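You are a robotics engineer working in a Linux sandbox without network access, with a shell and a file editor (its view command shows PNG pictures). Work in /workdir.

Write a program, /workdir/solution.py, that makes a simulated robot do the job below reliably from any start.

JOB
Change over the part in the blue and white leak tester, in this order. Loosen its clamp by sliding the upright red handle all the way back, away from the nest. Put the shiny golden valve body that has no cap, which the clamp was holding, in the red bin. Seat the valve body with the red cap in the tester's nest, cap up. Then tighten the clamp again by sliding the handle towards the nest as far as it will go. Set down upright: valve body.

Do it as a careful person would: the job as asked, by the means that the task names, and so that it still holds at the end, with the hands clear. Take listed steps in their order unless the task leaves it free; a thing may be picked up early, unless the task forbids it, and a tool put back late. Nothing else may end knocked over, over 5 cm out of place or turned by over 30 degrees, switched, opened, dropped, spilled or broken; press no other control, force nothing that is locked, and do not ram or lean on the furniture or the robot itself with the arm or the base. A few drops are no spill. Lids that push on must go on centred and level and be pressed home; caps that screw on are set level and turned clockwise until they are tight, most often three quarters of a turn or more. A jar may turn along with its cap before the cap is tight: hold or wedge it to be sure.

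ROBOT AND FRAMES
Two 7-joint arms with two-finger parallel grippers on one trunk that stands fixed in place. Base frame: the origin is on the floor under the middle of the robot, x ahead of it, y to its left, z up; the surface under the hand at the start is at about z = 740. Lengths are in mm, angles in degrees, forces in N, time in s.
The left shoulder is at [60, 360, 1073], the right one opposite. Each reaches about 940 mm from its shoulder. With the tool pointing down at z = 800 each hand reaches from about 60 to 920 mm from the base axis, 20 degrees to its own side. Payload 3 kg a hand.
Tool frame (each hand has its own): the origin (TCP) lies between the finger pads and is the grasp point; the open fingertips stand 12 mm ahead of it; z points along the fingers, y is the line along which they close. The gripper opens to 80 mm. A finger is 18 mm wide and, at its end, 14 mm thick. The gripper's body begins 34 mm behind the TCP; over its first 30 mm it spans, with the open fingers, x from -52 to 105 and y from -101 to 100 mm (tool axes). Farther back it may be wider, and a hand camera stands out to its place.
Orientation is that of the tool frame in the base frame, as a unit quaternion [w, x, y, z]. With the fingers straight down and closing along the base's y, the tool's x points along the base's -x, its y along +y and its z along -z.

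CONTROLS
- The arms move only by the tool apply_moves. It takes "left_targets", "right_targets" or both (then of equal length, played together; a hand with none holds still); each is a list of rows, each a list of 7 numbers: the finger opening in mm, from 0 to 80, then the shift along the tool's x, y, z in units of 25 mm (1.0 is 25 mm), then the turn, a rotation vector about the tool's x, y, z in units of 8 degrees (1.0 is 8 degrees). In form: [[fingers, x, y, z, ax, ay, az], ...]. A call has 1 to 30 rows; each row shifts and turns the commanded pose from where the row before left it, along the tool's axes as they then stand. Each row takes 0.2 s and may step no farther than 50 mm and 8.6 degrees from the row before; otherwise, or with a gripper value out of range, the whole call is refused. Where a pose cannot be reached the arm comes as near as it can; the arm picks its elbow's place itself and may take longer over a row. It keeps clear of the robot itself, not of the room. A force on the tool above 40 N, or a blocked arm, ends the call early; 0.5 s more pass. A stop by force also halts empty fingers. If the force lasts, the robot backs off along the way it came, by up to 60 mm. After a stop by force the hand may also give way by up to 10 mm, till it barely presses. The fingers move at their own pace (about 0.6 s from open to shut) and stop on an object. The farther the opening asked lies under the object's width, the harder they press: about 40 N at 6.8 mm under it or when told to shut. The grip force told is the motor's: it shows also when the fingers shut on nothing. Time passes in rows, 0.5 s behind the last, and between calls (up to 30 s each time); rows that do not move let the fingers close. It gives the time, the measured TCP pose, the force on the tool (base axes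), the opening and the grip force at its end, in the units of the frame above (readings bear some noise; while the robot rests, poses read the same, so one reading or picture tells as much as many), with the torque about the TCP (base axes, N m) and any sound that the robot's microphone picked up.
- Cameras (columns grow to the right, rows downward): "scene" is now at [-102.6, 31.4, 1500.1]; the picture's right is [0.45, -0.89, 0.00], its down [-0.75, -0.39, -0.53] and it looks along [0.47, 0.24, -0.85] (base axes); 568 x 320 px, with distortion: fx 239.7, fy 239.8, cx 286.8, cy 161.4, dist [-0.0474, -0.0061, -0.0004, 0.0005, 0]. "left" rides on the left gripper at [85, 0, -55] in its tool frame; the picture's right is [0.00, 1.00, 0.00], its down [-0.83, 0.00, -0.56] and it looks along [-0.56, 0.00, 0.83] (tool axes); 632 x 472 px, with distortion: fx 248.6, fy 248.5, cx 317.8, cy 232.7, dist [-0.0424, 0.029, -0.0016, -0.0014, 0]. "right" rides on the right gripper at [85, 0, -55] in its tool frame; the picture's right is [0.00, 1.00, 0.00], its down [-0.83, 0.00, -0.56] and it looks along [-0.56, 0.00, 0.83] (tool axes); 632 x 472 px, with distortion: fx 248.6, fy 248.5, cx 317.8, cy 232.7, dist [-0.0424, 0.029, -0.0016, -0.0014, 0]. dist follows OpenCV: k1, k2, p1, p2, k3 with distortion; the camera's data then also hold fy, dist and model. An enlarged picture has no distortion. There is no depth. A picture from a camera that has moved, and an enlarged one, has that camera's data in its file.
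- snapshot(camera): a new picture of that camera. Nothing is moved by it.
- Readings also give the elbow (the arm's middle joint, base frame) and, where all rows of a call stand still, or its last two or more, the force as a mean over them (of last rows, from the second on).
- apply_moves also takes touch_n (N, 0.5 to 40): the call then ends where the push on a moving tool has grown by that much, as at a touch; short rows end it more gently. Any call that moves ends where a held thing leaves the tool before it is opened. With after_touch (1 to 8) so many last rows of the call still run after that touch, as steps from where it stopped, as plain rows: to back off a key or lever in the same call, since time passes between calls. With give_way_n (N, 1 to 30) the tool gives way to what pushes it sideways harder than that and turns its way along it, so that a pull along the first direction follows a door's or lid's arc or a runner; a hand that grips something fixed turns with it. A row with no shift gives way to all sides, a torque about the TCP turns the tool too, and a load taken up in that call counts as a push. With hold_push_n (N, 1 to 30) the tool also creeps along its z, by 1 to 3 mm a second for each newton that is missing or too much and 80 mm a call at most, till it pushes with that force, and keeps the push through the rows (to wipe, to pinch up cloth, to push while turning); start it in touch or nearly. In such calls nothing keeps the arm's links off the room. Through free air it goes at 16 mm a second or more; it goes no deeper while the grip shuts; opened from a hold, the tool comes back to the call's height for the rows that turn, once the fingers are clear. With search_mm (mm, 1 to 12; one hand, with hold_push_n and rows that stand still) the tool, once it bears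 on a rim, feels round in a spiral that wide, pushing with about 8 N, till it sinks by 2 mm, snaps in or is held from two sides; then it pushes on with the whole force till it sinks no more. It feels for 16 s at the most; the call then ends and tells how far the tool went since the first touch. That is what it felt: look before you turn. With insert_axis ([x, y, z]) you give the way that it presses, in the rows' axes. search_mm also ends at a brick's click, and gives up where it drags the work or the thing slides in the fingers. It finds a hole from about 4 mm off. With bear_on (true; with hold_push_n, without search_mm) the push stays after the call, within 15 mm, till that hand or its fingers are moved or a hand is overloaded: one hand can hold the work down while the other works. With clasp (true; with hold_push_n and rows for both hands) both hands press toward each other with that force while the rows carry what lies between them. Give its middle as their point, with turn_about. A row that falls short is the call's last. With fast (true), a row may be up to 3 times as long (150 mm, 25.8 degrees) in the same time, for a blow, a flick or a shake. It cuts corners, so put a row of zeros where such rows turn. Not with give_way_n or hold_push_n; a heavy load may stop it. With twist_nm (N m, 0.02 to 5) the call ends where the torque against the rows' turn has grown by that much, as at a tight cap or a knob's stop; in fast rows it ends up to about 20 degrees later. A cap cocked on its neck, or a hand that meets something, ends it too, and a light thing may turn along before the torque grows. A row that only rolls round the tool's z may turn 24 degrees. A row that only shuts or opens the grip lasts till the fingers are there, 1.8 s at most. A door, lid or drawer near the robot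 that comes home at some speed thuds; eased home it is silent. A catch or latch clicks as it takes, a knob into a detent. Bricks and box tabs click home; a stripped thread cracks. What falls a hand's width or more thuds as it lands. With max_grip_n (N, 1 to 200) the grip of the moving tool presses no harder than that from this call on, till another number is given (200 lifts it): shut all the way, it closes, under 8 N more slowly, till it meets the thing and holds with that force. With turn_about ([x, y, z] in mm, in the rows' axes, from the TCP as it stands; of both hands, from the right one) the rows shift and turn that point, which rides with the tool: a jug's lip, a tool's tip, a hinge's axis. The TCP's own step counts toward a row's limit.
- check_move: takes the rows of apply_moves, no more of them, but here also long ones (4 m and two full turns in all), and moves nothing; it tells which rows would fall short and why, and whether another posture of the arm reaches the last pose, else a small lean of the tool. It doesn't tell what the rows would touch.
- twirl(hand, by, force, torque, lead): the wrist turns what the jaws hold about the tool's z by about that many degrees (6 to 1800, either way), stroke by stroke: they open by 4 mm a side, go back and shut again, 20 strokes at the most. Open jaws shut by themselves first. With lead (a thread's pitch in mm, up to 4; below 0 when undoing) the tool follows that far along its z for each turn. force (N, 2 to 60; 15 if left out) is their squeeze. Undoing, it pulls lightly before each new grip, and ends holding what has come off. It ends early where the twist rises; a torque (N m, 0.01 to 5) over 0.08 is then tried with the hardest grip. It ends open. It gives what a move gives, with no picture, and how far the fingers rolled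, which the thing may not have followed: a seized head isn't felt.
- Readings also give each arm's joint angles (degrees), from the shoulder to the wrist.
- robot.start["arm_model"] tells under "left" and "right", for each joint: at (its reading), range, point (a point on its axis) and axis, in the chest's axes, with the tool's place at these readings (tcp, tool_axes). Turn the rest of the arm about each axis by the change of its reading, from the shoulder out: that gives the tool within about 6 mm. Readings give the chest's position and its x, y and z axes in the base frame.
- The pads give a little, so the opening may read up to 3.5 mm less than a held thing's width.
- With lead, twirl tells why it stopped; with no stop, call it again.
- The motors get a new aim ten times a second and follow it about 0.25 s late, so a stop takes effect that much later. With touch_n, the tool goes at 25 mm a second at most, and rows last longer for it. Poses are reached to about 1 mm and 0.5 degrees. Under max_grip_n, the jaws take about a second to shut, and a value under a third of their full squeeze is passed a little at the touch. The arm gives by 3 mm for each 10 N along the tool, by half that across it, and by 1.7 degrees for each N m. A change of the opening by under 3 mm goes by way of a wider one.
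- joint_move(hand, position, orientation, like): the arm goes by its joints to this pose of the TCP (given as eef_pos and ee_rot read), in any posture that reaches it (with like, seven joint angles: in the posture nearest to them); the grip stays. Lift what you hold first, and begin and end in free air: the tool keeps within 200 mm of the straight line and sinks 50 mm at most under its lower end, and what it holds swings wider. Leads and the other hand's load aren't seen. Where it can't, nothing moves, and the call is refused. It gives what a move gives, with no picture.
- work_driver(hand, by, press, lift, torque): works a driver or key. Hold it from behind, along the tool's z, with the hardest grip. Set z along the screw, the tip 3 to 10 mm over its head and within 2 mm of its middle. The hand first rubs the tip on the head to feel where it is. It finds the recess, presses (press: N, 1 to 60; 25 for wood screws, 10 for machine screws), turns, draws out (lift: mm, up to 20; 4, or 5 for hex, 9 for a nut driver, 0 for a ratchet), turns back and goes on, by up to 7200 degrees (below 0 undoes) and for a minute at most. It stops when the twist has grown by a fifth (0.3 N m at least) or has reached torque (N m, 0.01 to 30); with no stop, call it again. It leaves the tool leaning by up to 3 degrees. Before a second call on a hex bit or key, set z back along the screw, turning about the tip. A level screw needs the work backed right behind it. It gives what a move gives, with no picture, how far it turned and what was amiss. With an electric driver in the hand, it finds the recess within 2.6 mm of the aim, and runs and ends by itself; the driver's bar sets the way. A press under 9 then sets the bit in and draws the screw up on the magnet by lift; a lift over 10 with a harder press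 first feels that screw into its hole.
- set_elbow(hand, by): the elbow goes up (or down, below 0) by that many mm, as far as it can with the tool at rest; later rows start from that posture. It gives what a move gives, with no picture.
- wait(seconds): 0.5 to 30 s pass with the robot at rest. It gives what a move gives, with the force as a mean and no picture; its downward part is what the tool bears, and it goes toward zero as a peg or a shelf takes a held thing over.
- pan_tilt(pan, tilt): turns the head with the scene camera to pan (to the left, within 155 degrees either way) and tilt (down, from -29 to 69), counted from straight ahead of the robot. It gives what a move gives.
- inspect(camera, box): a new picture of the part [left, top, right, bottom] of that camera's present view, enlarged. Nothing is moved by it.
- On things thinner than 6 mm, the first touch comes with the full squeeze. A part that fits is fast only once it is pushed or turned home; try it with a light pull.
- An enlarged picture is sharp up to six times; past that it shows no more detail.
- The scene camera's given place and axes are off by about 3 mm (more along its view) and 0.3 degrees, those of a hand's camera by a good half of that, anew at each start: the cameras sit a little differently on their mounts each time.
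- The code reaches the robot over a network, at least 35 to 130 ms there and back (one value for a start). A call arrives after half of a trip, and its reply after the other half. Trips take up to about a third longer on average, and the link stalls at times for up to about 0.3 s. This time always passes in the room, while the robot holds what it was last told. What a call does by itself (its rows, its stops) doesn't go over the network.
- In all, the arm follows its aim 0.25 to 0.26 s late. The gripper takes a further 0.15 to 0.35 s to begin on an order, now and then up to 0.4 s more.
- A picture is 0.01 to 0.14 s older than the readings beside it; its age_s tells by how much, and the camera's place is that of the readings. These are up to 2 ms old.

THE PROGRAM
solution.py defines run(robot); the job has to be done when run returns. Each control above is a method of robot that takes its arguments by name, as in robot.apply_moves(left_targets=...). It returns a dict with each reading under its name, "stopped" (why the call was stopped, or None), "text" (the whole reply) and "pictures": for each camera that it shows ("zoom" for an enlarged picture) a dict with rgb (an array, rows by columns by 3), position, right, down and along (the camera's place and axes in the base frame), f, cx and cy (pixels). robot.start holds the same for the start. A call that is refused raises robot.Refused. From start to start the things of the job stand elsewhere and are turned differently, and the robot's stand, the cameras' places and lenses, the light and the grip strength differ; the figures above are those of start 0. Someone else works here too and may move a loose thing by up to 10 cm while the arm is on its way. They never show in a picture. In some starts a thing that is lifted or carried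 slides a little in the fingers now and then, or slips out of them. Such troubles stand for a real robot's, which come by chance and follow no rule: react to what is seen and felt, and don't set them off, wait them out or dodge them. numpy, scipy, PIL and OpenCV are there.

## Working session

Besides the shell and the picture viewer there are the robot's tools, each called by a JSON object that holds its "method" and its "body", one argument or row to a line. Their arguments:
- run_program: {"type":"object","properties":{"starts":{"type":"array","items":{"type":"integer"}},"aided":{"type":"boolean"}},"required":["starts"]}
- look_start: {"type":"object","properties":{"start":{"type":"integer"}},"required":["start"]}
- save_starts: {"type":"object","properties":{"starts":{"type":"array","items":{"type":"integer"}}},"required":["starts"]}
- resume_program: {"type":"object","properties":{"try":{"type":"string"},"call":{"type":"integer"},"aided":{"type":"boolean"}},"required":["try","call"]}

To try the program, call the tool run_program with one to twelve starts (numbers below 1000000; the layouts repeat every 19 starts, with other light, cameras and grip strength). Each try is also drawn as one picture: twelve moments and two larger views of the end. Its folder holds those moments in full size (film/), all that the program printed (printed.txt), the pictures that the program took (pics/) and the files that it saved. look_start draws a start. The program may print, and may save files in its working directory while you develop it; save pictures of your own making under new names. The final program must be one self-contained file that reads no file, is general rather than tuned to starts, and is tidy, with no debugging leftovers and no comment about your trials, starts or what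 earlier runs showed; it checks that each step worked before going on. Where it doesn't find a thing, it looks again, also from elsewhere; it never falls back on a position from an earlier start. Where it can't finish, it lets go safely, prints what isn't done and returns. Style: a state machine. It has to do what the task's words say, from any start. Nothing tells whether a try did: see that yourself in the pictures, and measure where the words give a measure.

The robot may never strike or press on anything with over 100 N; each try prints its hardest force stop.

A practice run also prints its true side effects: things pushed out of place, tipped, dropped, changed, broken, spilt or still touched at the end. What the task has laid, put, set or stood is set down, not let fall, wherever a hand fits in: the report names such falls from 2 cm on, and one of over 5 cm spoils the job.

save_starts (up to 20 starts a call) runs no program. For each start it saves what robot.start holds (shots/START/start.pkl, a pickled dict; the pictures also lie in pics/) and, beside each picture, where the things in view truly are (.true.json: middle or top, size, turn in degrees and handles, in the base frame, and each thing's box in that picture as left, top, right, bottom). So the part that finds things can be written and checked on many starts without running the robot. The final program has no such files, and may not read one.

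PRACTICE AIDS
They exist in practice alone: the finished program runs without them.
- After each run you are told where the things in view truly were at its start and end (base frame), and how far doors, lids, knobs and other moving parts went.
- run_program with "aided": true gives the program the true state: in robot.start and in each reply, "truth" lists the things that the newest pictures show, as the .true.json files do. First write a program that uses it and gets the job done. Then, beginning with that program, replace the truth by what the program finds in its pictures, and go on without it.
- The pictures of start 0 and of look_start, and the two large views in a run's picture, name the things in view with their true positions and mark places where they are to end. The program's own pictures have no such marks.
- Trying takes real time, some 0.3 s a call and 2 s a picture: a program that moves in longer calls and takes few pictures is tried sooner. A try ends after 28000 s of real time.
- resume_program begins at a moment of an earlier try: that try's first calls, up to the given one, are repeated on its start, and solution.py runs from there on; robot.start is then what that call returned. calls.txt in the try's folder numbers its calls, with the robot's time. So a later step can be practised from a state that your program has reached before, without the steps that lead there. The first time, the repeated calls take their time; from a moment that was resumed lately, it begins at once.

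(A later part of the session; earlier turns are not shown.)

```bash
cd /workdir && ls && cat build.sh && wc -l src/*.py && cat src/a_vision.py
```

```text
aided1.py
build.sh
data.py
dbg.py
exp.py
exp_tilt.py
geo.py
inj.py
lib2.py
lib_motion.py
mont.py
pics
runs
shots
solution.py
src
start0
summ.py
t1.py
t10.py
t11.py
t12.py
t13.py
t14.py
t2.py
t20.py
t21.py
t22.py
t23.py
t24.py
t3.py
t4.py
t5.py
t6.py
t7.py
t8.py
t9.py
v
#!/bin/bash
# build.sh [dev files...]
cd /workdir
cat src/a_vision.py src/b_find.py src/c_motion.py src/d_job.py "$@" > solution.py
python -c "import ast;ast.parse(open('solution.py').read())" && wc -l solution.py
  340 src/a_vision.py
  120 src/b_find.py
  220 src/c_motion.py
  424 src/d_job.py
   24 src/y_drop.py
   73 src/z_dev.py
 1201 total
"""Changes over the valve body in the leak tester.

The hand camera finds things by fitting the outlines of simple models to colour edges. A state
machine does the job step by step and looks at the result of each step before it goes on.
"""
from collections import Counter, namedtuple
from enum import Enum, auto

import cv2
import numpy as np
from scipy.spatial.transform import Rotation

BENCH = 740.0
UP = np.array([0.0, 0.0, 1.0])
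DOWN = np.diag([-1.0, 1.0, -1.0])  # fingers down, closing along y, camera nearest the robot


# ---------------------------------------------------------------- geometry

def rot(axis, degrees):
    return Rotation.from_euler(axis, degrees, degrees=True).as_matrix()


def angle(a, b):
    return np.degrees(np.arccos(np.clip(a @ b / np.linalg.norm(a) / np.linalg.norm(b), -1, 1)))


def heading(v):
    return np.degrees(np.arctan2(v[1], v[0]))


def wrap(degrees):
    return (degrees + 180) % 360 - 180


def ramp(x, low, high):
    return np.clip((x - low) / (high - low), 0, 1)


class Pose:
    """A place p and axes R (columns) in the base frame."""

    def __init__(self, p, R):
        self.p, self.R = np.array(p, float), R

    def __call__(self, points):
        return np.asarray(points, float) @ self.R.T + self.p

    def __mul__(self, other):
        return Pose(self(other.p), self.R @ other.R)

    def inverse(self):
        return Pose(-self.R.T @ self.p, self.R.T)

    def shifted(self, by):
        return Pose(self.p + by, self.R)

    def at_height(self, z):
        return Pose([self.p[0], self.p[1], z], self.R)

    def at_least(self, z):
        return self.at_height(max(z, self.p[2]))

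    def backed_off(self, by):
        return self.shifted(-by * self.R[:, 2])

    def levelled(self):
        return Pose(self.p, rot("z", heading(self.R[:, 0])))

    def distance(self, other):
        return np.linalg.norm(self.p - other.p)

    def near(self, other, millimetres, degrees):
        turn = np.degrees(Rotation.from_matrix(self.R.T @ other.R).magnitude())
        return self.distance(other) < millimetres and turn < degrees

    @property
    def tilt(self):
        return angle(self.R[:, 2], UP)


# ---------------------------------------------------------------- shapes
# A shape is a list of convex parts. A part without a colour only hides others.

Part = namedtuple("Part", "points colour")


def lathe(axis, centre, profile, sides=28):
    """Points of a round body; the profile lists (position along the axis, radius)."""
    turn = np.linspace(0, 2 * np.pi, sides, endpoint=False)
    rings = [np.c_[np.full(sides, along), r * np.cos(turn), r * np.sin(turn)] for along, r in profile]
    order = {"x": [0, 1, 2], "y": [1, 0, 2], "z": [1, 2, 0]}[axis]
    return np.vstack(rings)[:, order] + centre


def points_of(shape):
    return np.vstack([part.points for part in shape])


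def box(xs, ys, zs):
    return np.array([[x, y, z] for x in xs for y in ys for z in zs], float)


# Valve frame: origin in the middle of the bore, x from the hexagon to the flange, z up the stem.
VALVE_RADIUS, VALVE_LENGTH, STEM_X = 20.8, 54.0, 6.0
VALVE_BODY = [
    Part(np.vstack([lathe("x", 0, [(-25.5, 21.5), (-14.5, 21.5)], 6), lathe("x", 0, [(-27, 17.3)])]), "gold"),
    Part(lathe("x", 0, [(-14, 17.3), (-11, 19.3), (-7, 20.3), (-3, 20.8), (26, 20.8), (27, 20)]), "gold"),
]
BARE_VALVE = VALVE_BODY + [Part(lathe("z", [STEM_X, 0, 0], [(18, 9), (32.7, 9), (33.5, 8.2)]), "gold")]
CAPPED_VALVE = VALVE_BODY + [Part(lathe("z", [STEM_X, 0, 0], [(24, 12.5), (36.5, 11.5), (37, 11)]), "red")]

# Bin frame: origin in the middle of its foot.
BIN_HEIGHT, BIN_FLOOR = 60.0, 4.0


def rounded_square(half, z, radius=5.0):
    turn = np.radians(np.arange(0, 360, 22.5) + 11.25)
    rim = np.c_[np.cos(turn), np.sin(turn)]
    return np.c_[np.sign(rim) * (half - radius) + radius * rim, np.full(len(rim), z)]


BIN = [Part(np.vstack([rounded_square(62.5, BIN_HEIGHT), rounded_square(56, 0)]), "red")]

# Tester frame: origin in the middle of the nest's floor, x towards the cabinet, y the way the clamp shuts.
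NEST_HEIGHT = 28.0
HANDLE_BACK, HANDLE_Z = -158.0, 78.0
SEATED = Pose([0, 0, VALVE_RADIUS], rot("z", -90))


def tester_shape(slide):
    return [
        Part(lathe("z", [0, HANDLE_BACK + slide, 0], [(55.5, 10.6), (93, 10.6), (96, 8)]), "red"),
        Part(lathe("y", [0, 0, 22.5], [(30.3, 18.8), (35.2, 18.8)]), "red"),
        Part(lathe("y", [0, slide, 22.5], [(-61.5, 18.8), (-57.3, 18.8)]), "red"),
        Part(lathe("y", [0, slide, 22.5], [(-69, 18.8), (-62.5, 18.8)]), None),
        Part(box([75], [-145, 55], [0.5, 115.5]), "white"),
        *(Part(SEATED(part.points), None) for part in CAPPED_VALVE),
    ]


def pad_shape(opening):
    """The fingers' dark pads in the tool frame."""
    y = opening / 2 + np.array([0, 9.5])
    return [Part(box([-9.5, 8], side * y, [-4.8, 10.5]), "dark") for side in (-1, 1)]


def finger_shape(opening):
    """The pads and their levers in the tool frame, a little oversize."""
    parts = []
    for side in (-1, 1):
        y = side * (opening / 2 + np.array([-0.5, 15, 8, 20, 42]))
        parts.append(box([-10, 10], y[[0, 1]], [-10, 13]))
        parts.append(np.vstack([box([-11, 11], y[[2, 1]], [0]), box([-13, 13], y[[3, 4]], [-28, -40])]))
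    return parts


# ---------------------------------------------------------------- pictures

REACHES = (10, 7, 5, 4, 3, 3)  # how far a fit looks for edges in each of its rounds, in pixels

Patch = namedtuple("Patch", "spot ray yellowness corners")


def camera_pose(picture):
    return Pose(picture["position"], np.array([picture["right"], picture["down"], picture["along"]], float).T)


class View:
    """A hand camera's picture, undistorted, with colour maps and a mask of what is in free view."""

    def __init__(self, picture, tool):
        camera = camera_pose(picture)
        self.origin, self.axes, self.tool = camera.p, camera.R.T, tool
        self.focal = np.array([picture["f"], picture.get("fy", picture["f"])], float)
        self.centre = np.array([picture["cx"], picture["cy"]], float)
        lens = np.array([[self.focal[0], 0, self.centre[0]], [0, self.focal[1], self.centre[1]], [0, 0, 1]])
        dist = np.array(picture.get("dist", np.zeros(5)), float)
        raw = np.asarray(picture["rgb"]).astype(np.float32)
        self.rgb = cv2.undistort(raw, lens, dist)
        free = (cv2.undistort(np.ones(raw.shape[:2], np.float32), lens, dist) > 0.99).astype(np.uint8)
        housing_row = int(self.project(tool([[19, 0, -32]]))[0, 1])
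        free[housing_row:] = 0
        self.free = free.astype(np.float32)

        # The gripper's white housing along the picture's lower edge gives the colour cast.
        rows, columns = free.shape
        housing = raw[rows - 16:, columns // 4:-columns // 4].reshape(-1, 3)
        unclipped = housing[housing.max(1) < 250]
        white = np.median(unclipped if len(unclipped) > 200 else housing, 0) + 1
        r, g, b = np.moveaxis(np.log(cv2.GaussianBlur(self.rgb, (0, 0), 0.6) * (white[1] / white) + 10), 2, 0)
        self.yellowness = g - b
        self.maps = {
            "gold": ramp(g - b, 0.18, 0.42) * ramp(r - g, -0.25, -0.05),
            "red": ramp(r - g, 0.4, 0.7) * (1 - ramp(g - b, 0.25, 0.5)),
            "green": ramp(g - r, 0.3, 0.5) * ramp(g - b, 0.05, 0.15),
            "dark": 1 - ramp(g - np.log(white[1] + 10), -0.95, -0.65),
            "white": (1 - ramp(np.maximum(abs(b - r), abs(g - r)), 0.25, 0.5)) * ramp(g - np.median(g), -0.5, -0.2),
        }

    def hide(self, points):
        cv2.fillConvexPoly(self.free, cv2.convexHull(self.project(points).round().astype(np.int32)), 0)

    def depth(self, points):
        return (points - self.origin) @ self.axes[2]

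    def project(self, points):
        local = (np.asarray(points, float) - self.origin) @ self.axes.T
        return local[..., :2] / np.maximum(local[..., 2:], 1.0) * self.focal + self.centre

    def ray(self, pixel):
        ray = np.append((np.asarray(pixel) - self.centre) / self.focal, 1.0) @ self.axes
        return ray / np.linalg.norm(ray)

    def at_height(self, pixel, z):
        ray = self.ray(pixel)
        return self.origin + ray * (z - self.origin[2]) / min(ray[2], -0.05)

    @staticmethod
    def sample(image, pixels):
        grid = np.asarray(pixels, np.float32).reshape(len(pixels), -1, 2)
        values = cv2.remap(image, grid[..., 0], grid[..., 1], cv2.INTER_LINEAR)
        return values.reshape(np.shape(pixels)[:-1] + image.shape[2:])

    def patches(self, colour, z, smallest, largest):
        """Patches of a colour whose area, if they lie at height z, is within these limits (mm2)."""
        mask = (self.maps[colour] * self.free > 0.5).astype(np.uint8)
        mask = cv2.morphologyEx(mask, cv2.MORPH_CLOSE, np.ones((3, 3), np.uint8))
        count, labels, stats, centres = cv2.connectedComponentsWithStats(mask)
        found = []
        for k in range(1, count):
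            ray, spot = self.ray(centres[k]), self.at_height(centres[k], z)
            area = stats[k, 4] * (self.depth(spot) / self.focal[0]) ** 2 * (ray @ self.axes[2])
            if stats[k, 4] >= 25 and smallest <= area <= largest:
                hull = cv2.convexHull(cv2.findNonZero((labels == k).astype(np.uint8)))[:, 0]
                corners = np.array([self.at_height(pixel, z) for pixel in hull])
                found.append(Patch(spot, ray, np.median(self.yellowness[labels == k]), corners))
        return found


def outline(view, parts, spacing=3.0):
    """Points on the visible outline of posed parts: (part, corner a, corner b, share of b, outward normal)."""
    hulls = []
    for part in parts:
        pixels = view.project(part.points)
        corners = cv2.convexHull(pixels.astype(np.float32), returnPoints=False)[:, 0]
        edges = pixels[np.roll(corners, -1)] - pixels[corners]
        lengths = np.linalg.norm(edges, axis=1) + 1e-9
        normals = np.c_[edges[:, 1], -edges[:, 0]] / lengths[:, None]
        hulls.append((pixels, corners, lengths, normals, view.depth(part.points).mean()))
    found = []
    for i, (pixels, corners, lengths, normals, depth) in enumerate(hulls):
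        if parts[i].colour is None or view.depth(parts[i].points).min() < 20:
            continue
        ends = np.cumsum(lengths)
        steps = np.linspace(0, ends[-1], int(np.clip(ends[-1] / spacing, 8, 150)), endpoint=False)
        edge = np.searchsorted(ends, steps, side="right")
        share = 1 - (ends[edge] - steps) / lengths[edge]
        a, b = corners[edge], np.roll(corners, -1)[edge]
        spots = pixels[a] + share[:, None] * (pixels[b] - pixels[a])
        keep = view.sample(view.free, spots) > 0.99
        for j, (others, other_corners, _, other_normals, other_depth) in enumerate(hulls):
            if j != i and (parts[j].colour in (parts[i].colour, None) or other_depth < depth):
                outside = spots @ other_normals.T - np.sum(others[other_corners] * other_normals, 1)
                keep &= outside.max(1) > 1.0
        if keep.any():
            found.append((i, a[keep], b[keep], share[keep, None], normals[edge[keep]]))
    return found


def find_edges(view, colour, spots, normals, reach):
    """How far along each normal the colour ends, in pixels, and whether such an edge is there at all."""
    half = 5
    steps = np.arange(-2 * reach - half, 2 * reach + half + 1) / 2
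    lines = spots[:, None] + steps[:, None] * normals[:, None]
    sums = np.cumsum(np.pad(view.sample(view.maps[colour], lines), ((0, 0), (1, 0))), 1)
    at = np.arange(half, len(steps) - half)
    drop = (sums[:, at] - sums[:, at - half] - sums[:, at + half + 1] + sums[:, at + 1]) / half
    best = np.argmax(drop * (1 - 0.3 * abs(steps[at]) / reach), 1)
    rows = np.arange(len(spots))
    window = (rows[:, None], at[best, None] + np.arange(-half, half + 1))
    good = (drop[rows, best] > 0.35) & (view.sample(view.free, lines)[window].min(1) > 0.99)
    # The edge lies where the picture is half way from the inner to the outer colour.
    rgb = view.sample(view.rgb, lines)[window]
    contrast = rgb[:, 0] - rgb[:, -1]
    inner = np.einsum("nkc,nc->nk", rgb - rgb[:, -1:], contrast) / (np.sum(contrast ** 2, 1)[:, None] + 1)
    return steps[at[best]] + (np.clip(inner, 0, 1).sum(1) - half - 0.5) / 2, good


def fit(views, posed, leeway, reaches=REACHES):
    """Finds the numbers x for which the outline of posed(x) lies on the pictures' colour edges.

    leeway says how far from 0 each number may well be. Also returns the share of the outline that matches.
    """
    leeway = np.array(leeway, float)
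    x, match = np.zeros(len(leeway)), 0.0
    for reach in reaches:
        variants = [posed(x)] + [posed(x + 0.1 * unit) for unit in np.eye(len(x))]
        slopes, gaps, total = [], [], 0
        for view in views:
            for i, a, b, share, normals in outline(view, variants[0]):
                ends = view.project(np.array([variant[i].points for variant in variants]))
                spots = ends[:, a] * (1 - share) + ends[:, b] * share
                gap, good = find_edges(view, variants[0][i].colour, spots[0], normals, reach)
                slopes.append(np.einsum("knc,nc->nk", spots[1:] - spots[0], normals)[good] / 0.1)
                gaps.append(gap[good])
                total += len(gap)
        if sum(map(len, gaps)) < 12:
            return x, 0.0
        slopes, gaps = np.vstack(slopes), np.concatenate(gaps)
        step = np.zeros(len(x))
        for _ in range(5):
            weight = 0.25 / (1 + ((gaps - slopes @ step) / (0.25 * reach)) ** 2)
            step = np.linalg.solve(slopes.T @ (slopes * weight[:, None]) + np.diag(leeway ** -2),
                                   slopes.T @ (weight * gaps) - x / leeway ** 2)
        x = x + step
        match = np.sum(abs(gaps - slopes @ step) < 1.5) / total
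    return x, match


def place(shape, pose):
    return [Part(pose(part.points), part.colour) for part in shape]


def fit_pose(views, shape, guess, leeway, reaches=REACHES):
    """Refines a rigid thing's pose; leeway is for the shifts (mm) and turns (degrees) along the base's axes."""
    def pose(x):
        return Pose(guess.p + x[:3], Rotation.from_rotvec(x[3:], degrees=True).as_matrix() @ guess.R)

    x, match = fit(views, lambda x: place(shape, pose(x)), leeway, reaches)
    return pose(x), match


def fit_tester(view, guess, slide):
    """Refines the tester's pose and the clamp's travel from the handle, the seals and the front panel."""
    def pose(x):
        return Pose(guess.p + x[:3], rot("z", x[3]) @ guess.R)

    x, match = fit([view], lambda x: place(tester_shape(slide + x[4]), pose(x)), [20, 20, 4, 10, 20])
    return pose(x), slide + x[4], match
```

```bash
cd /workdir && cat src/b_find.py
```

```text
# ---------------------------------------------------------------- finding things

SHINY = 0.48  # polished brass is yellower than this, cast blanks are not
RESTING_ROLLS = (0, 37, 60, 112)  # turns about the bore at which a valve lies still


def find_tester(view):
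    """The tester's pose and clamp travel, from a red handle at the right distance from a golden body."""
    nest_z = BENCH + NEST_HEIGHT
    fits = []
    for handle in view.patches("red", nest_z + HANDLE_Z, 350, 1800):
        for body in view.patches("gold", nest_z + VALVE_RADIUS, 1000, 3500):
            towards = (body.spot - handle.spot)[:2]
            slide = -HANDLE_BACK - np.linalg.norm(towards)
            if -15 < slide < 50:
                guess = Pose([*body.spot[:2], nest_z], rot("z", heading(towards) - 90))
                fits.append(fit_tester(view, guess, slide))
    pose, slide, match = max(fits, key=lambda found: found[2], default=(None, None, 0))
    return (pose, slide) if match > 0.6 else None


def find_bin(view):
    fits = []
    for patch in view.patches("red", BENCH + 0.7 * BIN_HEIGHT, 4000, 30000):
        for yaw in (0, 22, 45, 68):
            guess = Pose([*patch.spot[:2], BENCH], rot("z", yaw))
            pose, _ = fit_pose([view], BIN, guess, [40, 40, 1, 0.1, 0.1, 30], (40, 30, 22, 16))
            pose, match = fit_pose([view], BIN, pose.at_height(BENCH), [20, 20, 0.1, 0.1, 0.1, 20])
            fits.append((pose, match * min(1.0, in_sight(view, place(BIN, pose)) / 0.65)))
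    pose, match = max(fits, key=lambda found: found[1], default=(None, 0))
    return pose if match > 0.7 else None


def find_clutter(view):
    """Outlines, each at its likely height, of the coloured things that stand about: trays, bins and parts."""
    heights = {"green": BENCH + 18, "gold": BENCH + BIN_HEIGHT}
    return [patch.corners for colour, z in heights.items() for patch in view.patches(colour, z, 700, 80000)]


def in_sight(view, parts):
    """The share of the parts' outline that is neither hidden by the hand nor outside the picture."""
    corners = cv2.convexHull(view.project(points_of(parts)).astype(np.float32))[:, 0]
    closed = np.vstack([corners, corners[:1]])
    run = np.r_[0, np.cumsum(np.linalg.norm(np.diff(closed, axis=0), axis=1))]
    steps = np.linspace(0, run[-1], 100)
    return view.sample(view.free, np.c_[np.interp(steps, run, closed[:, 0]), np.interp(steps, run, closed[:, 1])]).mean()


def resemblance(view, shape, poses, size=64):
    """For poses of a valve at about one place: how well each one's colours cover those in the picture."""
    scale = size / 96 * view.depth(poses[0].p) / view.focal[0]
    corner = view.project(poses[0].p) - size / 2 / scale
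    grid = corner + np.dstack(np.meshgrid(np.arange(size), np.arange(size))) / scale
    free = view.sample(view.free, grid)
    gold, red = (view.sample(view.maps[colour], grid) * free for colour in ("gold", "red"))
    scores = []
    for pose in poses:
        canvas = np.zeros((size, size), np.uint8)
        for part in sorted(place(shape, pose), key=lambda part: -view.depth(part.points).mean()):
            hull = cv2.convexHull(((view.project(part.points) - corner) * scale * 8).round().astype(np.int32))
            cv2.fillConvexPoly(canvas, hull, 1 if part.colour == "gold" else 2, shift=3)
        common = gold[canvas == 1].sum() + red[canvas == 2].sum()
        scores.append(common / (free[canvas > 0].sum() + gold[canvas != 1].sum() + 1))
    return np.array(scores)


def fit_valve(views, shape, centre):
    """The best pose of a valve that lies anyhow at this place, and a score for it."""
    lying = [rot("x", roll) for roll in {side * roll for roll in RESTING_ROLLS for side in (1, -1)}]
    poses = [Pose(centre, rot("z", yaw) @ tilt)
             for tilt in lying + [rot("y", 90), rot("y", -90)] for yaw in range(0, 360, 20)]
    ranked = np.argsort(-sum(resemblance(view, shape, poses) for view in views))
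    fits = [fit_pose(views, shape, poses[k], [10, 10, 10, 15, 15, 15]) for k in ranked[:6]]
    scores = [(match + np.mean([resemblance(view, shape, [pose]) for view in views])) / 2 for pose, match in fits]
    return fits[int(np.argmax(scores))][0], max(scores)


def shiny_patches(view, near):
    """Patches that may be a polished valve body, the nearest first."""
    patches = [patch for patch in view.patches("gold", BENCH + VALVE_RADIUS + 4, 700, 5000) if patch.yellowness > SHINY]
    return sorted(patches, key=lambda patch: np.linalg.norm((patch.spot - near)[:2]))


def cap_shows(views, pose):
    """Whether red edges run where the cap of a valve in this pose would be."""
    parts, hits = place(CAPPED_VALVE, pose), []
    for view in views:
        for i, a, b, share, normals in outline(view, parts):
            if parts[i].colour == "red":
                pixels = view.project(parts[i].points)
                gaps, good = find_edges(view, "red", pixels[a] * (1 - share) + pixels[b] * share, normals, 4)
                hits += list(good & (abs(gaps) < 3))
    return sum(hits) >= max(6, 0.45 * len(hits))


def identify_valve(views, shape, centre):
    """The pose of what lies at this place if it is a valve of this shape and not of the other."""
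    pose, score = fit_valve(views, CAPPED_VALVE, centre)
    if (score > 0.6 and cap_shows(views, pose)) != (shape is CAPPED_VALVE):
        return None
    if shape is BARE_VALVE:
        pose, score = fit_valve(views, BARE_VALVE, centre)
    return pose if score > 0.6 else None


def find_valve(first, second, shape, near):
    """The pose of the valve of this shape that two pictures from different places show."""
    for a in shiny_patches(first, near):
        for b in shiny_patches(second, near):
            along = np.linalg.lstsq(np.c_[a.ray, -b.ray], second.origin - first.origin, rcond=None)[0]
            ends = np.array([first.origin + along[0] * a.ray, second.origin + along[1] * b.ray])
            centre = ends.mean(0)
            meet = np.linalg.norm(ends[0] - ends[1]) < 12 and 0 < centre[2] - BENCH < 120
            if meet and np.linalg.norm((centre - near)[:2]) < 110:
                pose = identify_valve([first, second], shape, centre)
                if pose is not None:
                    return pose
    return None
```

```bash
cd /workdir && cat src/c_motion.py
```

```text
# ---------------------------------------------------------------- arms

class Trouble(Exception):
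    """A step did not work out."""


class Arm:
    TRAVEL_HEIGHT = BENCH + 180
    FOLDED = 300  # the least distance of the wrist from the shoulder

    def __init__(self, robot, hand):
        self.robot, self.hand = robot, hand
        self.shoulder = np.add(robot.start["arm_model"][hand]["point"][0], robot.start["chest position"])
        self.parking = Pose([400, np.sign(self.shoulder[1]) * 480, BENCH + 380], DOWN)
        self.read(robot.start)
        self.aim, self.opening = self.pose, 80.0
        self.mount = self.pose.inverse() * camera_pose(robot.start["pictures"][hand])
        self.mount_errors = []

    def read(self, reply):
        w, x, y, z = reply[self.hand + "_ee_rot"]
        self.pose = Pose(reply[self.hand + "_eef_pos"], Rotation.from_quat([x, y, z, w]).as_matrix())
        self.width = reply[self.hand + "_width"]

    def rows(self, way, step, turn):
        rows, start = [], self.aim
        for pose in way:
            spin = Rotation.from_matrix(start.R.T @ pose.R).as_rotvec(degrees=True)
            count = int(np.ceil(max(start.distance(pose) / step, np.linalg.norm(spin) / turn, 1)))
            for k in range(count):
                axes = start.R @ Rotation.from_rotvec(spin * k / count, degrees=True).as_matrix()
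                shift = axes.T @ (pose.p - start.p) / count
                rows.append([float(value) for value in (self.opening, *(shift / 25), *(spin / count / 8))])
            start = pose
        return rows

    def play(self, rows, goal, **options):
        """Runs the rows; says whether a touch ended them, and raises Trouble at any other stop."""
        for first in range(0, len(rows), 30):
            reply = self.robot.apply_moves(**{self.hand + "_targets": rows[first:first + 30]}, **options)
            self.read(reply)
            stopped = reply["stopped"]
            if stopped:
                break
        self.aim = goal if not stopped and self.pose.near(goal, 5, 3) else self.pose
        if stopped and "as much as was asked" not in stopped:
            raise Trouble(stopped)
        return bool(stopped)

    def move(self, *way, step=40.0):
        self.play(self.rows([*way, way[-1]], step, 8), way[-1])

    def arrive(self, *way, step=40.0):
        """Moves and insists on getting there."""
        self.move(*way, step=step)
        if not self.pose.near(way[-1], 8, 5):
            raise Trouble(f"the {self.hand} hand fell short of its goal")

    def trim(self, goal):
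        """Takes out what a move has left between the measured pose and the goal."""
        if not self.pose.near(goal, 1.0, 1.0):
            self.aim = self.pose
            self.move(goal, step=10)

    def feel(self, goal, force, step=4.0):
        """Goes gently towards the goal; says whether something stands in the way.

        A jolt can pass for a touch, so only a touch that comes again at the same place counts.
        """
        for attempt in range(6):
            start = self.pose
            if not self.play(self.rows([goal], step, 2), goal, touch_n=force):
                return False
            if attempt and self.pose.distance(start) < 1.0:
                break
        return True

    def grip(self, opening):
        self.opening = opening
        self.play(self.rows([self.aim], 1, 1), self.aim)

    def raised(self, pose):
        return self.unfolded(pose.at_least(self.TRAVEL_HEIGHT))

    def way_to(self, pose):
        """Up, across above the things on the bench, and down to the pose."""
        return [self.raised(self.aim), pose.at_least(self.TRAVEL_HEIGHT), pose]

    def look(self):
        """A new picture. Where the open pads show in it tells how far the camera sits off its mount."""
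        picture = self.robot.snapshot(camera=self.hand)["pictures"][self.hand]
        tool = camera_pose(picture) * self.mount.inverse()
        view = View(picture, tool)
        if self.width > 79:
            seen, match = fit_pose([view], pad_shape(80), tool, [5, 5, 5, 0.01, 0.01, 0.01], (14, 10, 7, 5, 4, 3, 3))
            if match > 0.5:
                self.mount_errors.append(tool.inverse()(seen.p))
        if self.mount_errors:
            view.origin = view.origin - tool.R @ np.median(self.mount_errors, 0)
        for points in finger_shape(self.width):
            view.hide(tool(points))
        return view

    def look_from(self, pose):
        self.opening = 80.0
        self.move(*self.way_to(self.unfolded(pose)))
        return self.look()

    def spare_reach(self, tool):
        """Roughly how much farther the arm could both stretch and fold at this tool pose."""
        flange = (tool([0, 0, -207]) - self.shoulder) @ tool.R
        stretch = np.hypot(np.hypot(flange[0], flange[1]) - 88, flange[2])
        return min(705 - stretch, np.linalg.norm(self.outwards(tool)) - self.FOLDED)

    def outwards(self, tool):
        """The level line from the shoulder to the back of the wrist."""
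        return (tool([0, 0, -260]) - self.shoulder) * [1, 1, 0]

    def unfolded(self, tool):
        """The pose, moved away from the shoulder if the arm would meet the robot's body there."""
        line = self.outwards(tool)
        return tool.shifted(line * max(self.FOLDED / np.linalg.norm(line) - 1, 0))

    def reaches(self, way):
        rows = self.rows(way, 300, 45)
        return "fall short" not in self.robot.check_move(**{self.hand + "_targets": rows[:30]})["text"]


# ---------------------------------------------------------------- grasps and room for the hand

Grasp = namedtuple("Grasp", "pose opening width cost")  # pose: the tool in the valve's frame


def grasps(shape):
    """Ways to hold a valve: by its stem from above or the side, by its ends, across its body or its hexagon."""
    # The bare stem is short: there the fingertips go down till they touch the body.
    stem, height = (24.3, 35.5) if shape is CAPPED_VALVE else (17.7, 32.0)
    found = []
    for flip in (0, 180):
        along, across = (rot("z", flip + turn) @ SEATED.R.T @ DOWN for turn in (0, 90))
        for lean in (0, -15, 15, -28, 28):
            middle = rot("x", lean) @ [STEM_X, 28 * np.sin(np.radians(lean)), height]
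            found.append(Grasp(Pose(middle, rot("x", lean) @ along), stem + 13, stem, 1.5 * abs(lean)))
        for lean in (-110, -90, -70, 70, 90, 110):
            side_on = Pose([STEM_X, 0, 32], rot("x", lean) @ along).backed_off(5)
            found.append(Grasp(side_on, stem + 13, stem, 200))
        for lean in range(-160, 161, 10):
            found.append(Grasp(Pose(rot("x", lean) @ (12 * UP), rot("x", lean) @ along), 72.0, VALVE_LENGTH, 50))
        for lean in (-50, 50):
            aslant = Pose([np.sign(lean) * 6, 0, 0], rot("y", lean) @ across).backed_off(7)
            found.append(Grasp(aslant, 58.0, 2 * VALVE_RADIUS, 60))
        for roll in (-150, -90, -30, 30, 90, 150):
            for lean in (0, -20, 20):
                at_hexagon = Pose([-21, 0, 0], rot("x", roll) @ rot("y", lean) @ across).backed_off(5)
                found.append(Grasp(at_hexagon, 54.0, 37.5, 150))
    return found


def hand_points(opening):
    """Points on the underside of the gripper, its camera and its fingers, in the tool frame."""
    x, y = np.meshgrid(np.arange(-92, 109, 10), np.linspace(-101, 101, 21))
    points = [np.c_[x.ravel(), y.ravel(), np.interp(x.ravel(), [-92, -62, -52, 75, 105], [-100, -78, -34, -34, -55])]]
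    z = np.array([-28, -21, -14, -7, 0, 12, 12])
    outside = opening / 2 + np.array([42, 35, 28, 21, 15, 14, 0])
    points += [np.c_[np.full(len(z), x), side * outside, z] for x in (-9, 0, 9) for side in (-1, 1)]
    return np.vstack(points)


class Terrain:
    """A height map of the bench and of the things on it."""

    CELL, CORNER = 4.0, np.array([0.0, -800.0])

    def __init__(self, level):
        self.level = level
        self.heights = np.full((400, 300), level, np.float32)

    def cells(self, points):
        return np.clip(((points[..., :2] - self.CORNER) / self.CELL).round().astype(np.int32), 0, [299, 399])

    def add(self, points, hollow=False):
        """Raises the map to the points' top: under their hull, or only under its rim."""
        mask, hull = np.zeros(self.heights.shape, np.uint8), cv2.convexHull(self.cells(points))
        cv2.polylines(mask, [hull], True, 1, 2)
        if not hollow:
            cv2.fillConvexPoly(mask, hull, 1)
        self.heights[mask > 0] = np.maximum(self.heights[mask > 0], points[:, 2].max())

    def clearance(self, points):
        cells = self.cells(points)
        return np.min(points[:, 2] - self.heights[cells[:, 1], cells[:, 0]])

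    def open_spots(self):
        """The middles of the widest bare patches of bench that both hands reach."""
        room = cv2.distanceTransform((self.heights <= self.level).astype(np.uint8), cv2.DIST_L2, 5) * self.CELL
        spots = np.array([[x, y, self.level] for x in range(360, 561, 20) for y in range(-240, 241, 20)])
        cells = self.cells(spots)
        room = room[cells[:, 1], cells[:, 0]]
        chosen = []
        for k in np.argsort(np.linalg.norm(spots[:, :2] - [450, 0], axis=1) / 20 - np.minimum(room, 140)):
            if room[k] > 60 and all(np.linalg.norm(spots[k] - spot) > 70 for spot in chosen):
                chosen.append(spots[k])
        return chosen[:3]


def tester_blocks(slide):
    """Boxes round the tester's plate, nest, clamp, handle and cabinet and the machines beside it, in its frame."""
    return [
        box([-55, 75], [-165, 75], [-12]),
        box([-31, 31], [-35, 36], [10]),
        box([-29, 29], [38, 60], [44]),
        box([-22, 22], [HANDLE_BACK, -58 + slide], [41]),
        box([-11, 11], HANDLE_BACK + slide + np.array([-11, 11]), [96]),
        box([75, 160], [-155, 65], [122]),
        box([100, 125], [-120, 30], [165]),
        box([10, 300], [-800, -230], [500]),
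        box([10, 300], [200, 800], [100]),
    ]
```

```bash
cd /workdir && cat src/d_job.py
```

```text
# ---------------------------------------------------------------- the job

class State(Enum):
    SURVEY = auto()
    LOOSEN = auto()
    FIND = auto()
    PLAN = auto()
    GRASP = auto()
    CARRY = auto()
    SET_DOWN = auto()
    PUT_BACK = auto()
    TIGHTEN = auto()
    DONE = auto()


STEPS = ("loosen the clamp", "put the old valve body in the red bin",
         "seat the capped valve body in the nest", "tighten the clamp")
OVERVIEWS = ((520, 60), (410, -110), (420, 220), (590, -110), (600, 180))
CARRY_HEIGHT = BENCH + BIN_HEIGHT + 43  # of the valve's middle
PATIENCE = 20  # how often a state may run for one valve; a run that ends in trouble counts four times
CLAMP_OPEN, CLAMP_TIGHT = 1.2, 31.2  # the travel with the handle right back, and with the seals on the valve


def yaw_of(tool):
    return heading(-tool.R[:, 0])


def lean_of(tool):
    return 180 - tool.tilt


class Changeover:
    """The state machine. FIND to PUT_BACK serve first the old valve body, then the capped one."""

    def __init__(self, robot):
        self.robot = robot
        self.left, self.right = Arm(robot, "left"), Arm(robot, "right")
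        self.arm = self.right
        self.tester = self.slide = self.bin = None
        self.clutter = []
        self.shape = BARE_VALVE  # the valve being dealt with
        self.valve = None  # its pose when last seen
        self.grasp = self.target = None
        self.held = None  # its pose in the tool frame while the hand has it
        self.misses = 0  # how often it has touched down too soon
        self.done = set()

    def run(self):
        # For each state: what it does, and where to go on after trouble.
        table = {
            State.SURVEY: (self.survey, State.SURVEY),
            State.LOOSEN: (self.loosen, State.LOOSEN),
            State.FIND: (self.find, State.FIND),
            State.PLAN: (self.plan, State.FIND),
            State.GRASP: (self.take, State.FIND),
            State.CARRY: (self.carry, State.PUT_BACK),
            State.SET_DOWN: (self.set_down, State.PUT_BACK),
            State.PUT_BACK: (self.put_back, State.FIND),
            State.TIGHTEN: (self.tighten, State.TIGHTEN),
        }
        state, effort = State.SURVEY, Counter()
        while state is not State.DONE:
            action, fallback = table[state]
            key = (state, self.shape is BARE_VALVE)
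            effort[key] += 1
            if effort[key] > PATIENCE:
                self.let_go()
                break
            try:
                state = action()
            except (Trouble, self.robot.Refused) as trouble:
                print(f"{state.name}: {trouble}")
                effort[key] += 3
                state = fallback
                if state is not State.PUT_BACK:
                    self.let_go()
        missing = [step for step in STEPS if step not in self.done]
        print("Not done: " + "; ".join(missing) if missing else "The changeover is done.")

    def let_go(self):
        """Lowers what the hand still holds till it rests, opens the fingers and rises clear."""
        arm = self.arm
        try:
            if self.held is not None:
                self.valve = arm.pose * self.held
                if self.holding():
                    arm.feel(arm.aim.shifted([0, 0, BENCH + VALVE_RADIUS - 5 - self.valve.p[2]]), 4)
        except (Trouble, self.robot.Refused) as trouble:
            print(f"While setting down: {trouble}")
        self.held = None
        try:
            if arm.opening == 0:
                arm.grip(min(arm.width + 14, 80.0))
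            away = arm.aim.backed_off(30) if arm.aim.p[2] < arm.TRAVEL_HEIGHT - 30 else arm.aim
            arm.move(away, arm.raised(away), step=20)
        except (Trouble, self.robot.Refused) as trouble:
            print(f"While letting go: {trouble}")

    def use(self, arm):
        """Makes this the working arm and parks the other."""
        if arm is not self.arm:
            self.arm.arrive(*self.arm.way_to(self.arm.parking))
            self.arm = arm

    # ------------------------------------------------------------ looking

    def overviews(self):
        """Pictures of the bench from above, one place after another."""
        for x, y in OVERVIEWS:
            self.use(self.left)
            yield self.arm.look_from(Pose([x, y, BENCH + 340], rot("y", 10) @ DOWN))

    def search(self, finder, name):
        for view in self.overviews():
            found = finder(view)
            if found is not None:
                return found
        raise Trouble(f"{name} is not in sight")

    def map_bench(self):
        self.clutter = find_clutter(next(self.overviews()))
        self.bin = self.search(find_bin, "the red bin")

    def measure_tester(self):
        """Looks closely at the tester for its pose and the clamp's travel, and returns the picture."""
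        self.use(self.left)
        for place in ([-50, -45, 170], [-80, -70, 200], [-110, -20, 180]):
            view = self.arm.look_from(self.tester * Pose(place, DOWN))
            tester, slide, match = fit_tester(view, self.tester, self.slide)
            if match > 0.6:
                self.tester, self.slide = tester, slide
                return view
        raise Trouble("the tester cannot be made out from close by")

    def examine(self, place):
        """Looks at a place at a slant and from above; the valve's pose if it is there."""
        above = Pose([min(place[0] + 50, self.tester.p[0] - 40), place[1], BENCH + 190], DOWN)
        poses = (above.shifted([-130, 0, 0]), above)
        spare = {arm: min(map(arm.spare_reach, poses)) for arm in (self.left, self.right)}
        if spare[self.arm] < -20:
            self.use(max(spare, key=spare.get))
        views = [self.arm.look_from(pose) for pose in poses]
        self.bin = find_bin(views[1]) or self.bin
        return find_valve(*views, self.shape, place)

    def pick_out_valve(self, view):
        """Examines the shiny things that an overview shows, the likeliest first."""
        near = self.valve.p if self.valve else view.origin
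        spots = [patch.spot for patch in shiny_patches(view, near) if patch.spot[0] < self.tester.p[0] + 100]
        for spot in sorted(spots, key=lambda spot: identify_valve([view], self.shape, spot) is None)[:2]:
            valve = self.examine(spot)
            if valve is not None:
                return valve
        return None

    def in_bin(self, valve):
        x, y, z = self.bin.inverse()(valve.p)
        return max(abs(x), abs(y)) < 45 and z < BIN_HEIGHT - 15

    def seated(self, valve):
        x, y, z = self.tester.inverse()(valve.p) - SEATED.p
        skew = angle(valve.R[:, 0], self.tester.R[:, 1])
        return abs(x) < 6 and abs(y) < 8 and abs(z) < 3.5 and valve.tilt < 8 and min(skew, 180 - skew) < 8

    def holding(self):
        return self.arm.opening == 0 and abs(self.arm.width - self.grasp.width) < 5

    def measure_load(self, lifted=True):
        """Updates how the valve sits in the fingers; returns the picture with the valve masked out."""
        if not self.holding():
            raise Trouble("the valve body has left the fingers")
        view = self.arm.look()
        expected = view.tool * self.held
        valve, match = fit_pose([view], self.shape, expected, [3, 3, 6, 4, 4, 8], (20, 14) + REACHES)
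        # A valve that stood level keeps its tilt in the fingers until it slides; the picture tells it less well.
        if self.valve.tilt < 1 and (not lifted or valve.near(expected, 2.5, 5)):
            valve, match = fit_pose([view], self.shape, expected, [3, 3, 3, 0.1, 0.1, 4])
        if match > 0.5:
            self.held = view.tool.inverse() * valve
        view.hide(view.tool(self.held(points_of(self.shape))))
        return view

    def look_round_for_bin(self):
        """Looks for the bin from a little higher up, with the valve in the hand."""
        start = self.arm.aim
        for shift in ([-60, 0, 110], [30, 0, 110], [0, 90, 110], [-30, -90, 110]):
            self.arm.move(start.shifted(shift), step=25)
            found = find_bin(self.measure_load())
            if found is not None:
                return found
        raise Trouble("the red bin is not in sight")

    # ------------------------------------------------------------ planning

    def terrain(self):
        terrain = Terrain(self.tester.p[2] - NEST_HEIGHT)
        for block in tester_blocks(self.slide):
            terrain.add(self.tester(block))
        terrain.add(self.bin(points_of(BIN)), hollow=True)
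        for corners in self.clutter:
            if np.linalg.norm(corners[:, :2] - self.valve.p[:2], axis=1).max() > 75:
                terrain.add(corners)
        return terrain

    def targets(self, terrain):
        """Poses to set the valve down in, with costs: at its destination, else on the bench to grasp it anew."""
        yaws = [self.tester.R @ SEATED.R @ rot("z", yaw) for yaw in (0, -30, 30, -60, 60, -90, 90, -135, 135, 180)]
        if self.shape is CAPPED_VALVE:
            targets = [(0, self.tester * SEATED)]
        else:
            offsets = (0, -8, 8, -16, 16)
            targets = [(np.hypot(x, y), Pose(self.bin([x, y, BIN_FLOOR + VALVE_RADIUS]), R))
                       for x in offsets for y in offsets for R in yaws]
        for rank, spot in enumerate(terrain.open_spots()):
            for R in yaws:
                cost = 300 + 10 * rank + 0.4 * angle(R[:, 0], yaws[0][:, 0])
                targets += [(cost + 4 * abs(roll), Pose(spot + VALVE_RADIUS * UP, R @ rot("x", roll)))
                            for roll in (0, -60, 60, -107, 107)]
        return sorted(targets, key=lambda target: target[0])

    @staticmethod
    def strain(arm, tool, opening, terrain):
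        """How awkward a tool pose is; infinite if it is out of reach or there is no room for the hand."""
        if lean_of(tool) > 52 or abs(yaw_of(tool)) > 100 or arm.spare_reach(tool) < 0:
            return np.inf
        if terrain.clearance(tool(hand_points(opening))) < 2:
            return np.inf
        return 0.2 * abs(yaw_of(tool)) + lean_of(tool) ** 2 / 60

    def places_for(self, arm, grasp, terrain, targets):
        """The targets that suit a grasp as (cost, target), the best first."""
        places = []
        for cost, target in targets:
            if len(places) >= 6 and cost > places[0][0] + 60:
                break
            cost += self.strain(arm, target * grasp.pose, grasp.opening, terrain)
            if cost < np.inf:
                places.append((cost, target))
        return sorted(places, key=lambda option: option[0])

    def carry_way(self, start, end, held):
        """Tool poses that take the valve up, along the front of the tester, and to above its target."""
        start, end = (tool.shifted((CARRY_HEIGHT - tool(held.p)[2]) * UP) for tool in (start, end))
        if start.distance(end) < 40:
            return [start, end]
        lane = self.tester.p[0] - 100
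        return [start, *(tool.shifted([min(lane - tool.p[0], 0), 0, 0]) for tool in (start, end)), end]

    def choose_grasp(self):
        """Picks the arm, the grasp and the target; says whether there is any."""
        terrain = self.terrain()
        targets = self.targets(terrain)
        picks = [(grasp.cost + 40 * (arm is not self.arm) + self.strain(arm, self.valve * grasp.pose, grasp.opening, terrain),
                  arm, grasp) for arm in (self.left, self.right) for grasp in grasps(self.shape)]
        options = []
        for cost, arm, grasp in sorted(picks, key=lambda pick: pick[0]):
            if cost == np.inf or len(options) >= 6 and cost > min(option[0] for option in options) + 60:
                break
            options += [(cost + more, arm, grasp, target)
                        for more, target in self.places_for(arm, grasp, terrain, targets)[:6]]
        for _, arm, grasp, target in sorted(options, key=lambda option: option[0])[:40]:
            self.use(arm)
            pick, put = self.valve * grasp.pose, target * grasp.pose
            if arm.reaches([*arm.way_to(pick), *self.carry_way(pick, put, grasp.pose.inverse()), put]):
                self.grasp, self.target = grasp, target
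                return True
        return False

    # ------------------------------------------------------------ states

    def survey(self):
        self.tester, self.slide = self.search(find_tester, "the leak tester")
        self.map_bench()
        return State.LOOSEN

    def slide_handle(self, to):
        """Grips the handle and slides it towards this travel till it meets its stop."""
        self.use(self.left)
        arm = self.arm

        def at(slide):
            return self.tester * Pose([0, HANDLE_BACK + slide, 82], rot("y", -25) @ DOWN)

        arm.opening = 50.0
        arm.arrive(*arm.way_to(at(self.slide).backed_off(75)), at(self.slide).backed_off(35))
        if arm.feel(at(self.slide), 10, 8):
            raise Trouble("something is in the way of the handle")
        arm.grip(0)
        if abs(arm.width - 22) > 4:
            raise Trouble("the fingers missed the handle")
        try:
            arm.feel(at(to), 15, 2)
        finally:
            self.slide = self.tester.inverse()(arm.pose.p)[1] - HANDLE_BACK
        arm.grip(50.0)
        arm.move(arm.aim.backed_off(75))

    def loosen(self):
        self.measure_tester()
        if self.slide > CLAMP_OPEN:
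            self.slide_handle(-10)
            return State.LOOSEN
        self.done.add(STEPS[0])
        self.valve = self.tester * SEATED
        return State.FIND

    def find(self):
        """Finds the valve; this is also the check on each setting down."""
        valve = self.examine(self.valve.p) if self.valve else None
        self.valve = valve or self.search(self.pick_out_valve, "the valve body")
        if self.shape is CAPPED_VALVE:
            if self.seated(self.valve):
                self.done.add(STEPS[2])
                return State.TIGHTEN
        elif self.in_bin(self.valve) and self.valve.tilt < 15:
            self.done.add(STEPS[1])
            return self.turn_to_capped_valve()
        return State.PLAN

    def turn_to_capped_valve(self):
        self.shape, self.valve = CAPPED_VALVE, None
        return State.FIND

    def plan(self):
        if self.valve.tilt < 8:
            self.valve = self.valve.levelled()
            if self.choose_grasp():
                return State.GRASP
        self.map_bench()
        if self.choose_grasp():
            return State.GRASP
        if self.shape is BARE_VALVE and self.in_bin(self.valve):
            print("The old valve body lies in the red bin, where the hand has no room to stand it upright.")
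            return self.turn_to_capped_valve()
        raise Trouble("there is no room to grasp the valve body")

    def take(self):
        arm, grasp = self.arm, self.grasp
        gap = 62 - np.linalg.norm(grasp.pose.p)
        above = (self.valve * grasp.pose).backed_off(gap)
        arm.opening = grasp.opening
        arm.arrive(*arm.way_to(above.backed_off(40)), above)
        valve, match = fit_pose([arm.look()], self.shape, self.valve, [6, 6, 1.5, 2, 2, 8])
        if match < 0.55 or not valve.near(self.valve, 6, 10):
            raise Trouble("the valve body is no longer where it was seen")
        self.valve = valve.levelled() if valve.tilt < 6 else valve
        tool = self.valve * grasp.pose
        arm.trim(tool.backed_off(gap))
        if arm.feel(tool, 3):
            if arm.pose.distance(tool) > 5:
                raise Trouble("the fingers met something short of the valve body")
            arm.move(arm.aim.backed_off(1))
        arm.grip(0)
        self.held = arm.pose.inverse() * self.valve
        if not self.holding():
            self.held = None
            raise Trouble("the fingers missed the valve body")
        self.measure_load(lifted=False)
        self.misses = 0
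        return State.CARRY

    def tool_for_target(self):
        return self.target * self.held.inverse()

    def carry(self):
        """Brings the valve to above its target, and follows the bin if that has been moved."""
        lifted, *way = self.carry_way(self.arm.aim, self.tool_for_target(), self.held)
        self.arm.arrive(lifted, step=15)
        self.measure_load()
        self.arm.arrive(*way, step=25)
        view = self.measure_load()
        if not self.in_bin(self.target):
            return State.SET_DOWN
        planned, self.bin = self.bin, find_bin(view) or self.look_round_for_bin()
        if self.bin.distance(planned) < 6:
            return State.SET_DOWN
        terrain = self.terrain()
        places = self.places_for(self.arm, self.grasp._replace(pose=self.held.inverse()), terrain, self.targets(terrain))
        if not places:
            raise Trouble("there is no place to set the valve body down")
        self.target = places[0][1]
        return State.CARRY

    def set_down(self):
        """Lowers the valve till it rests. If that is too soon, it has slid or caught on something."""
        arm, tool = self.arm, self.tool_for_target()
        arm.trim(tool.shifted((CARRY_HEIGHT - self.target.p[2]) * UP))
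        if not arm.feel(tool.shifted(18 * UP), 6, 5):
            arm.trim(tool.shifted(18 * UP))
            arm.feel(tool.shifted(-30 * UP), 4, 3)
        if arm.pose.p[2] > tool.p[2] + 2 + self.misses:
            self.misses += 1
            if self.misses > 3:
                raise Trouble("the valve body does not come to rest in its place")
            return State.CARRY
        self.valve, self.held = arm.pose * self.held, None
        self.let_go()
        return State.FIND

    def put_back(self):
        """After trouble on the way, takes the valve back to where it stood if the hand still has it."""
        if self.holding() and self.target is not self.valve:
            self.target, self.misses = self.valve, 0
            return State.CARRY
        self.let_go()
        return State.FIND

    def tighten(self):
        valve, match = fit_pose([self.measure_tester()], CAPPED_VALVE, self.valve, [3, 5, 1, 3, 3, 3])
        if match < 0.55 or not self.seated(valve):
            print("TIGHTEN: the valve body is no longer seated")
            self.done.discard(STEPS[2])
            return State.LOOSEN
        if self.slide < CLAMP_TIGHT:
            self.slide_handle(45)
            return State.TIGHTEN
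        self.done.add(STEPS[3])
        return State.DONE


def run(robot):
    Changeover(robot).run()
```

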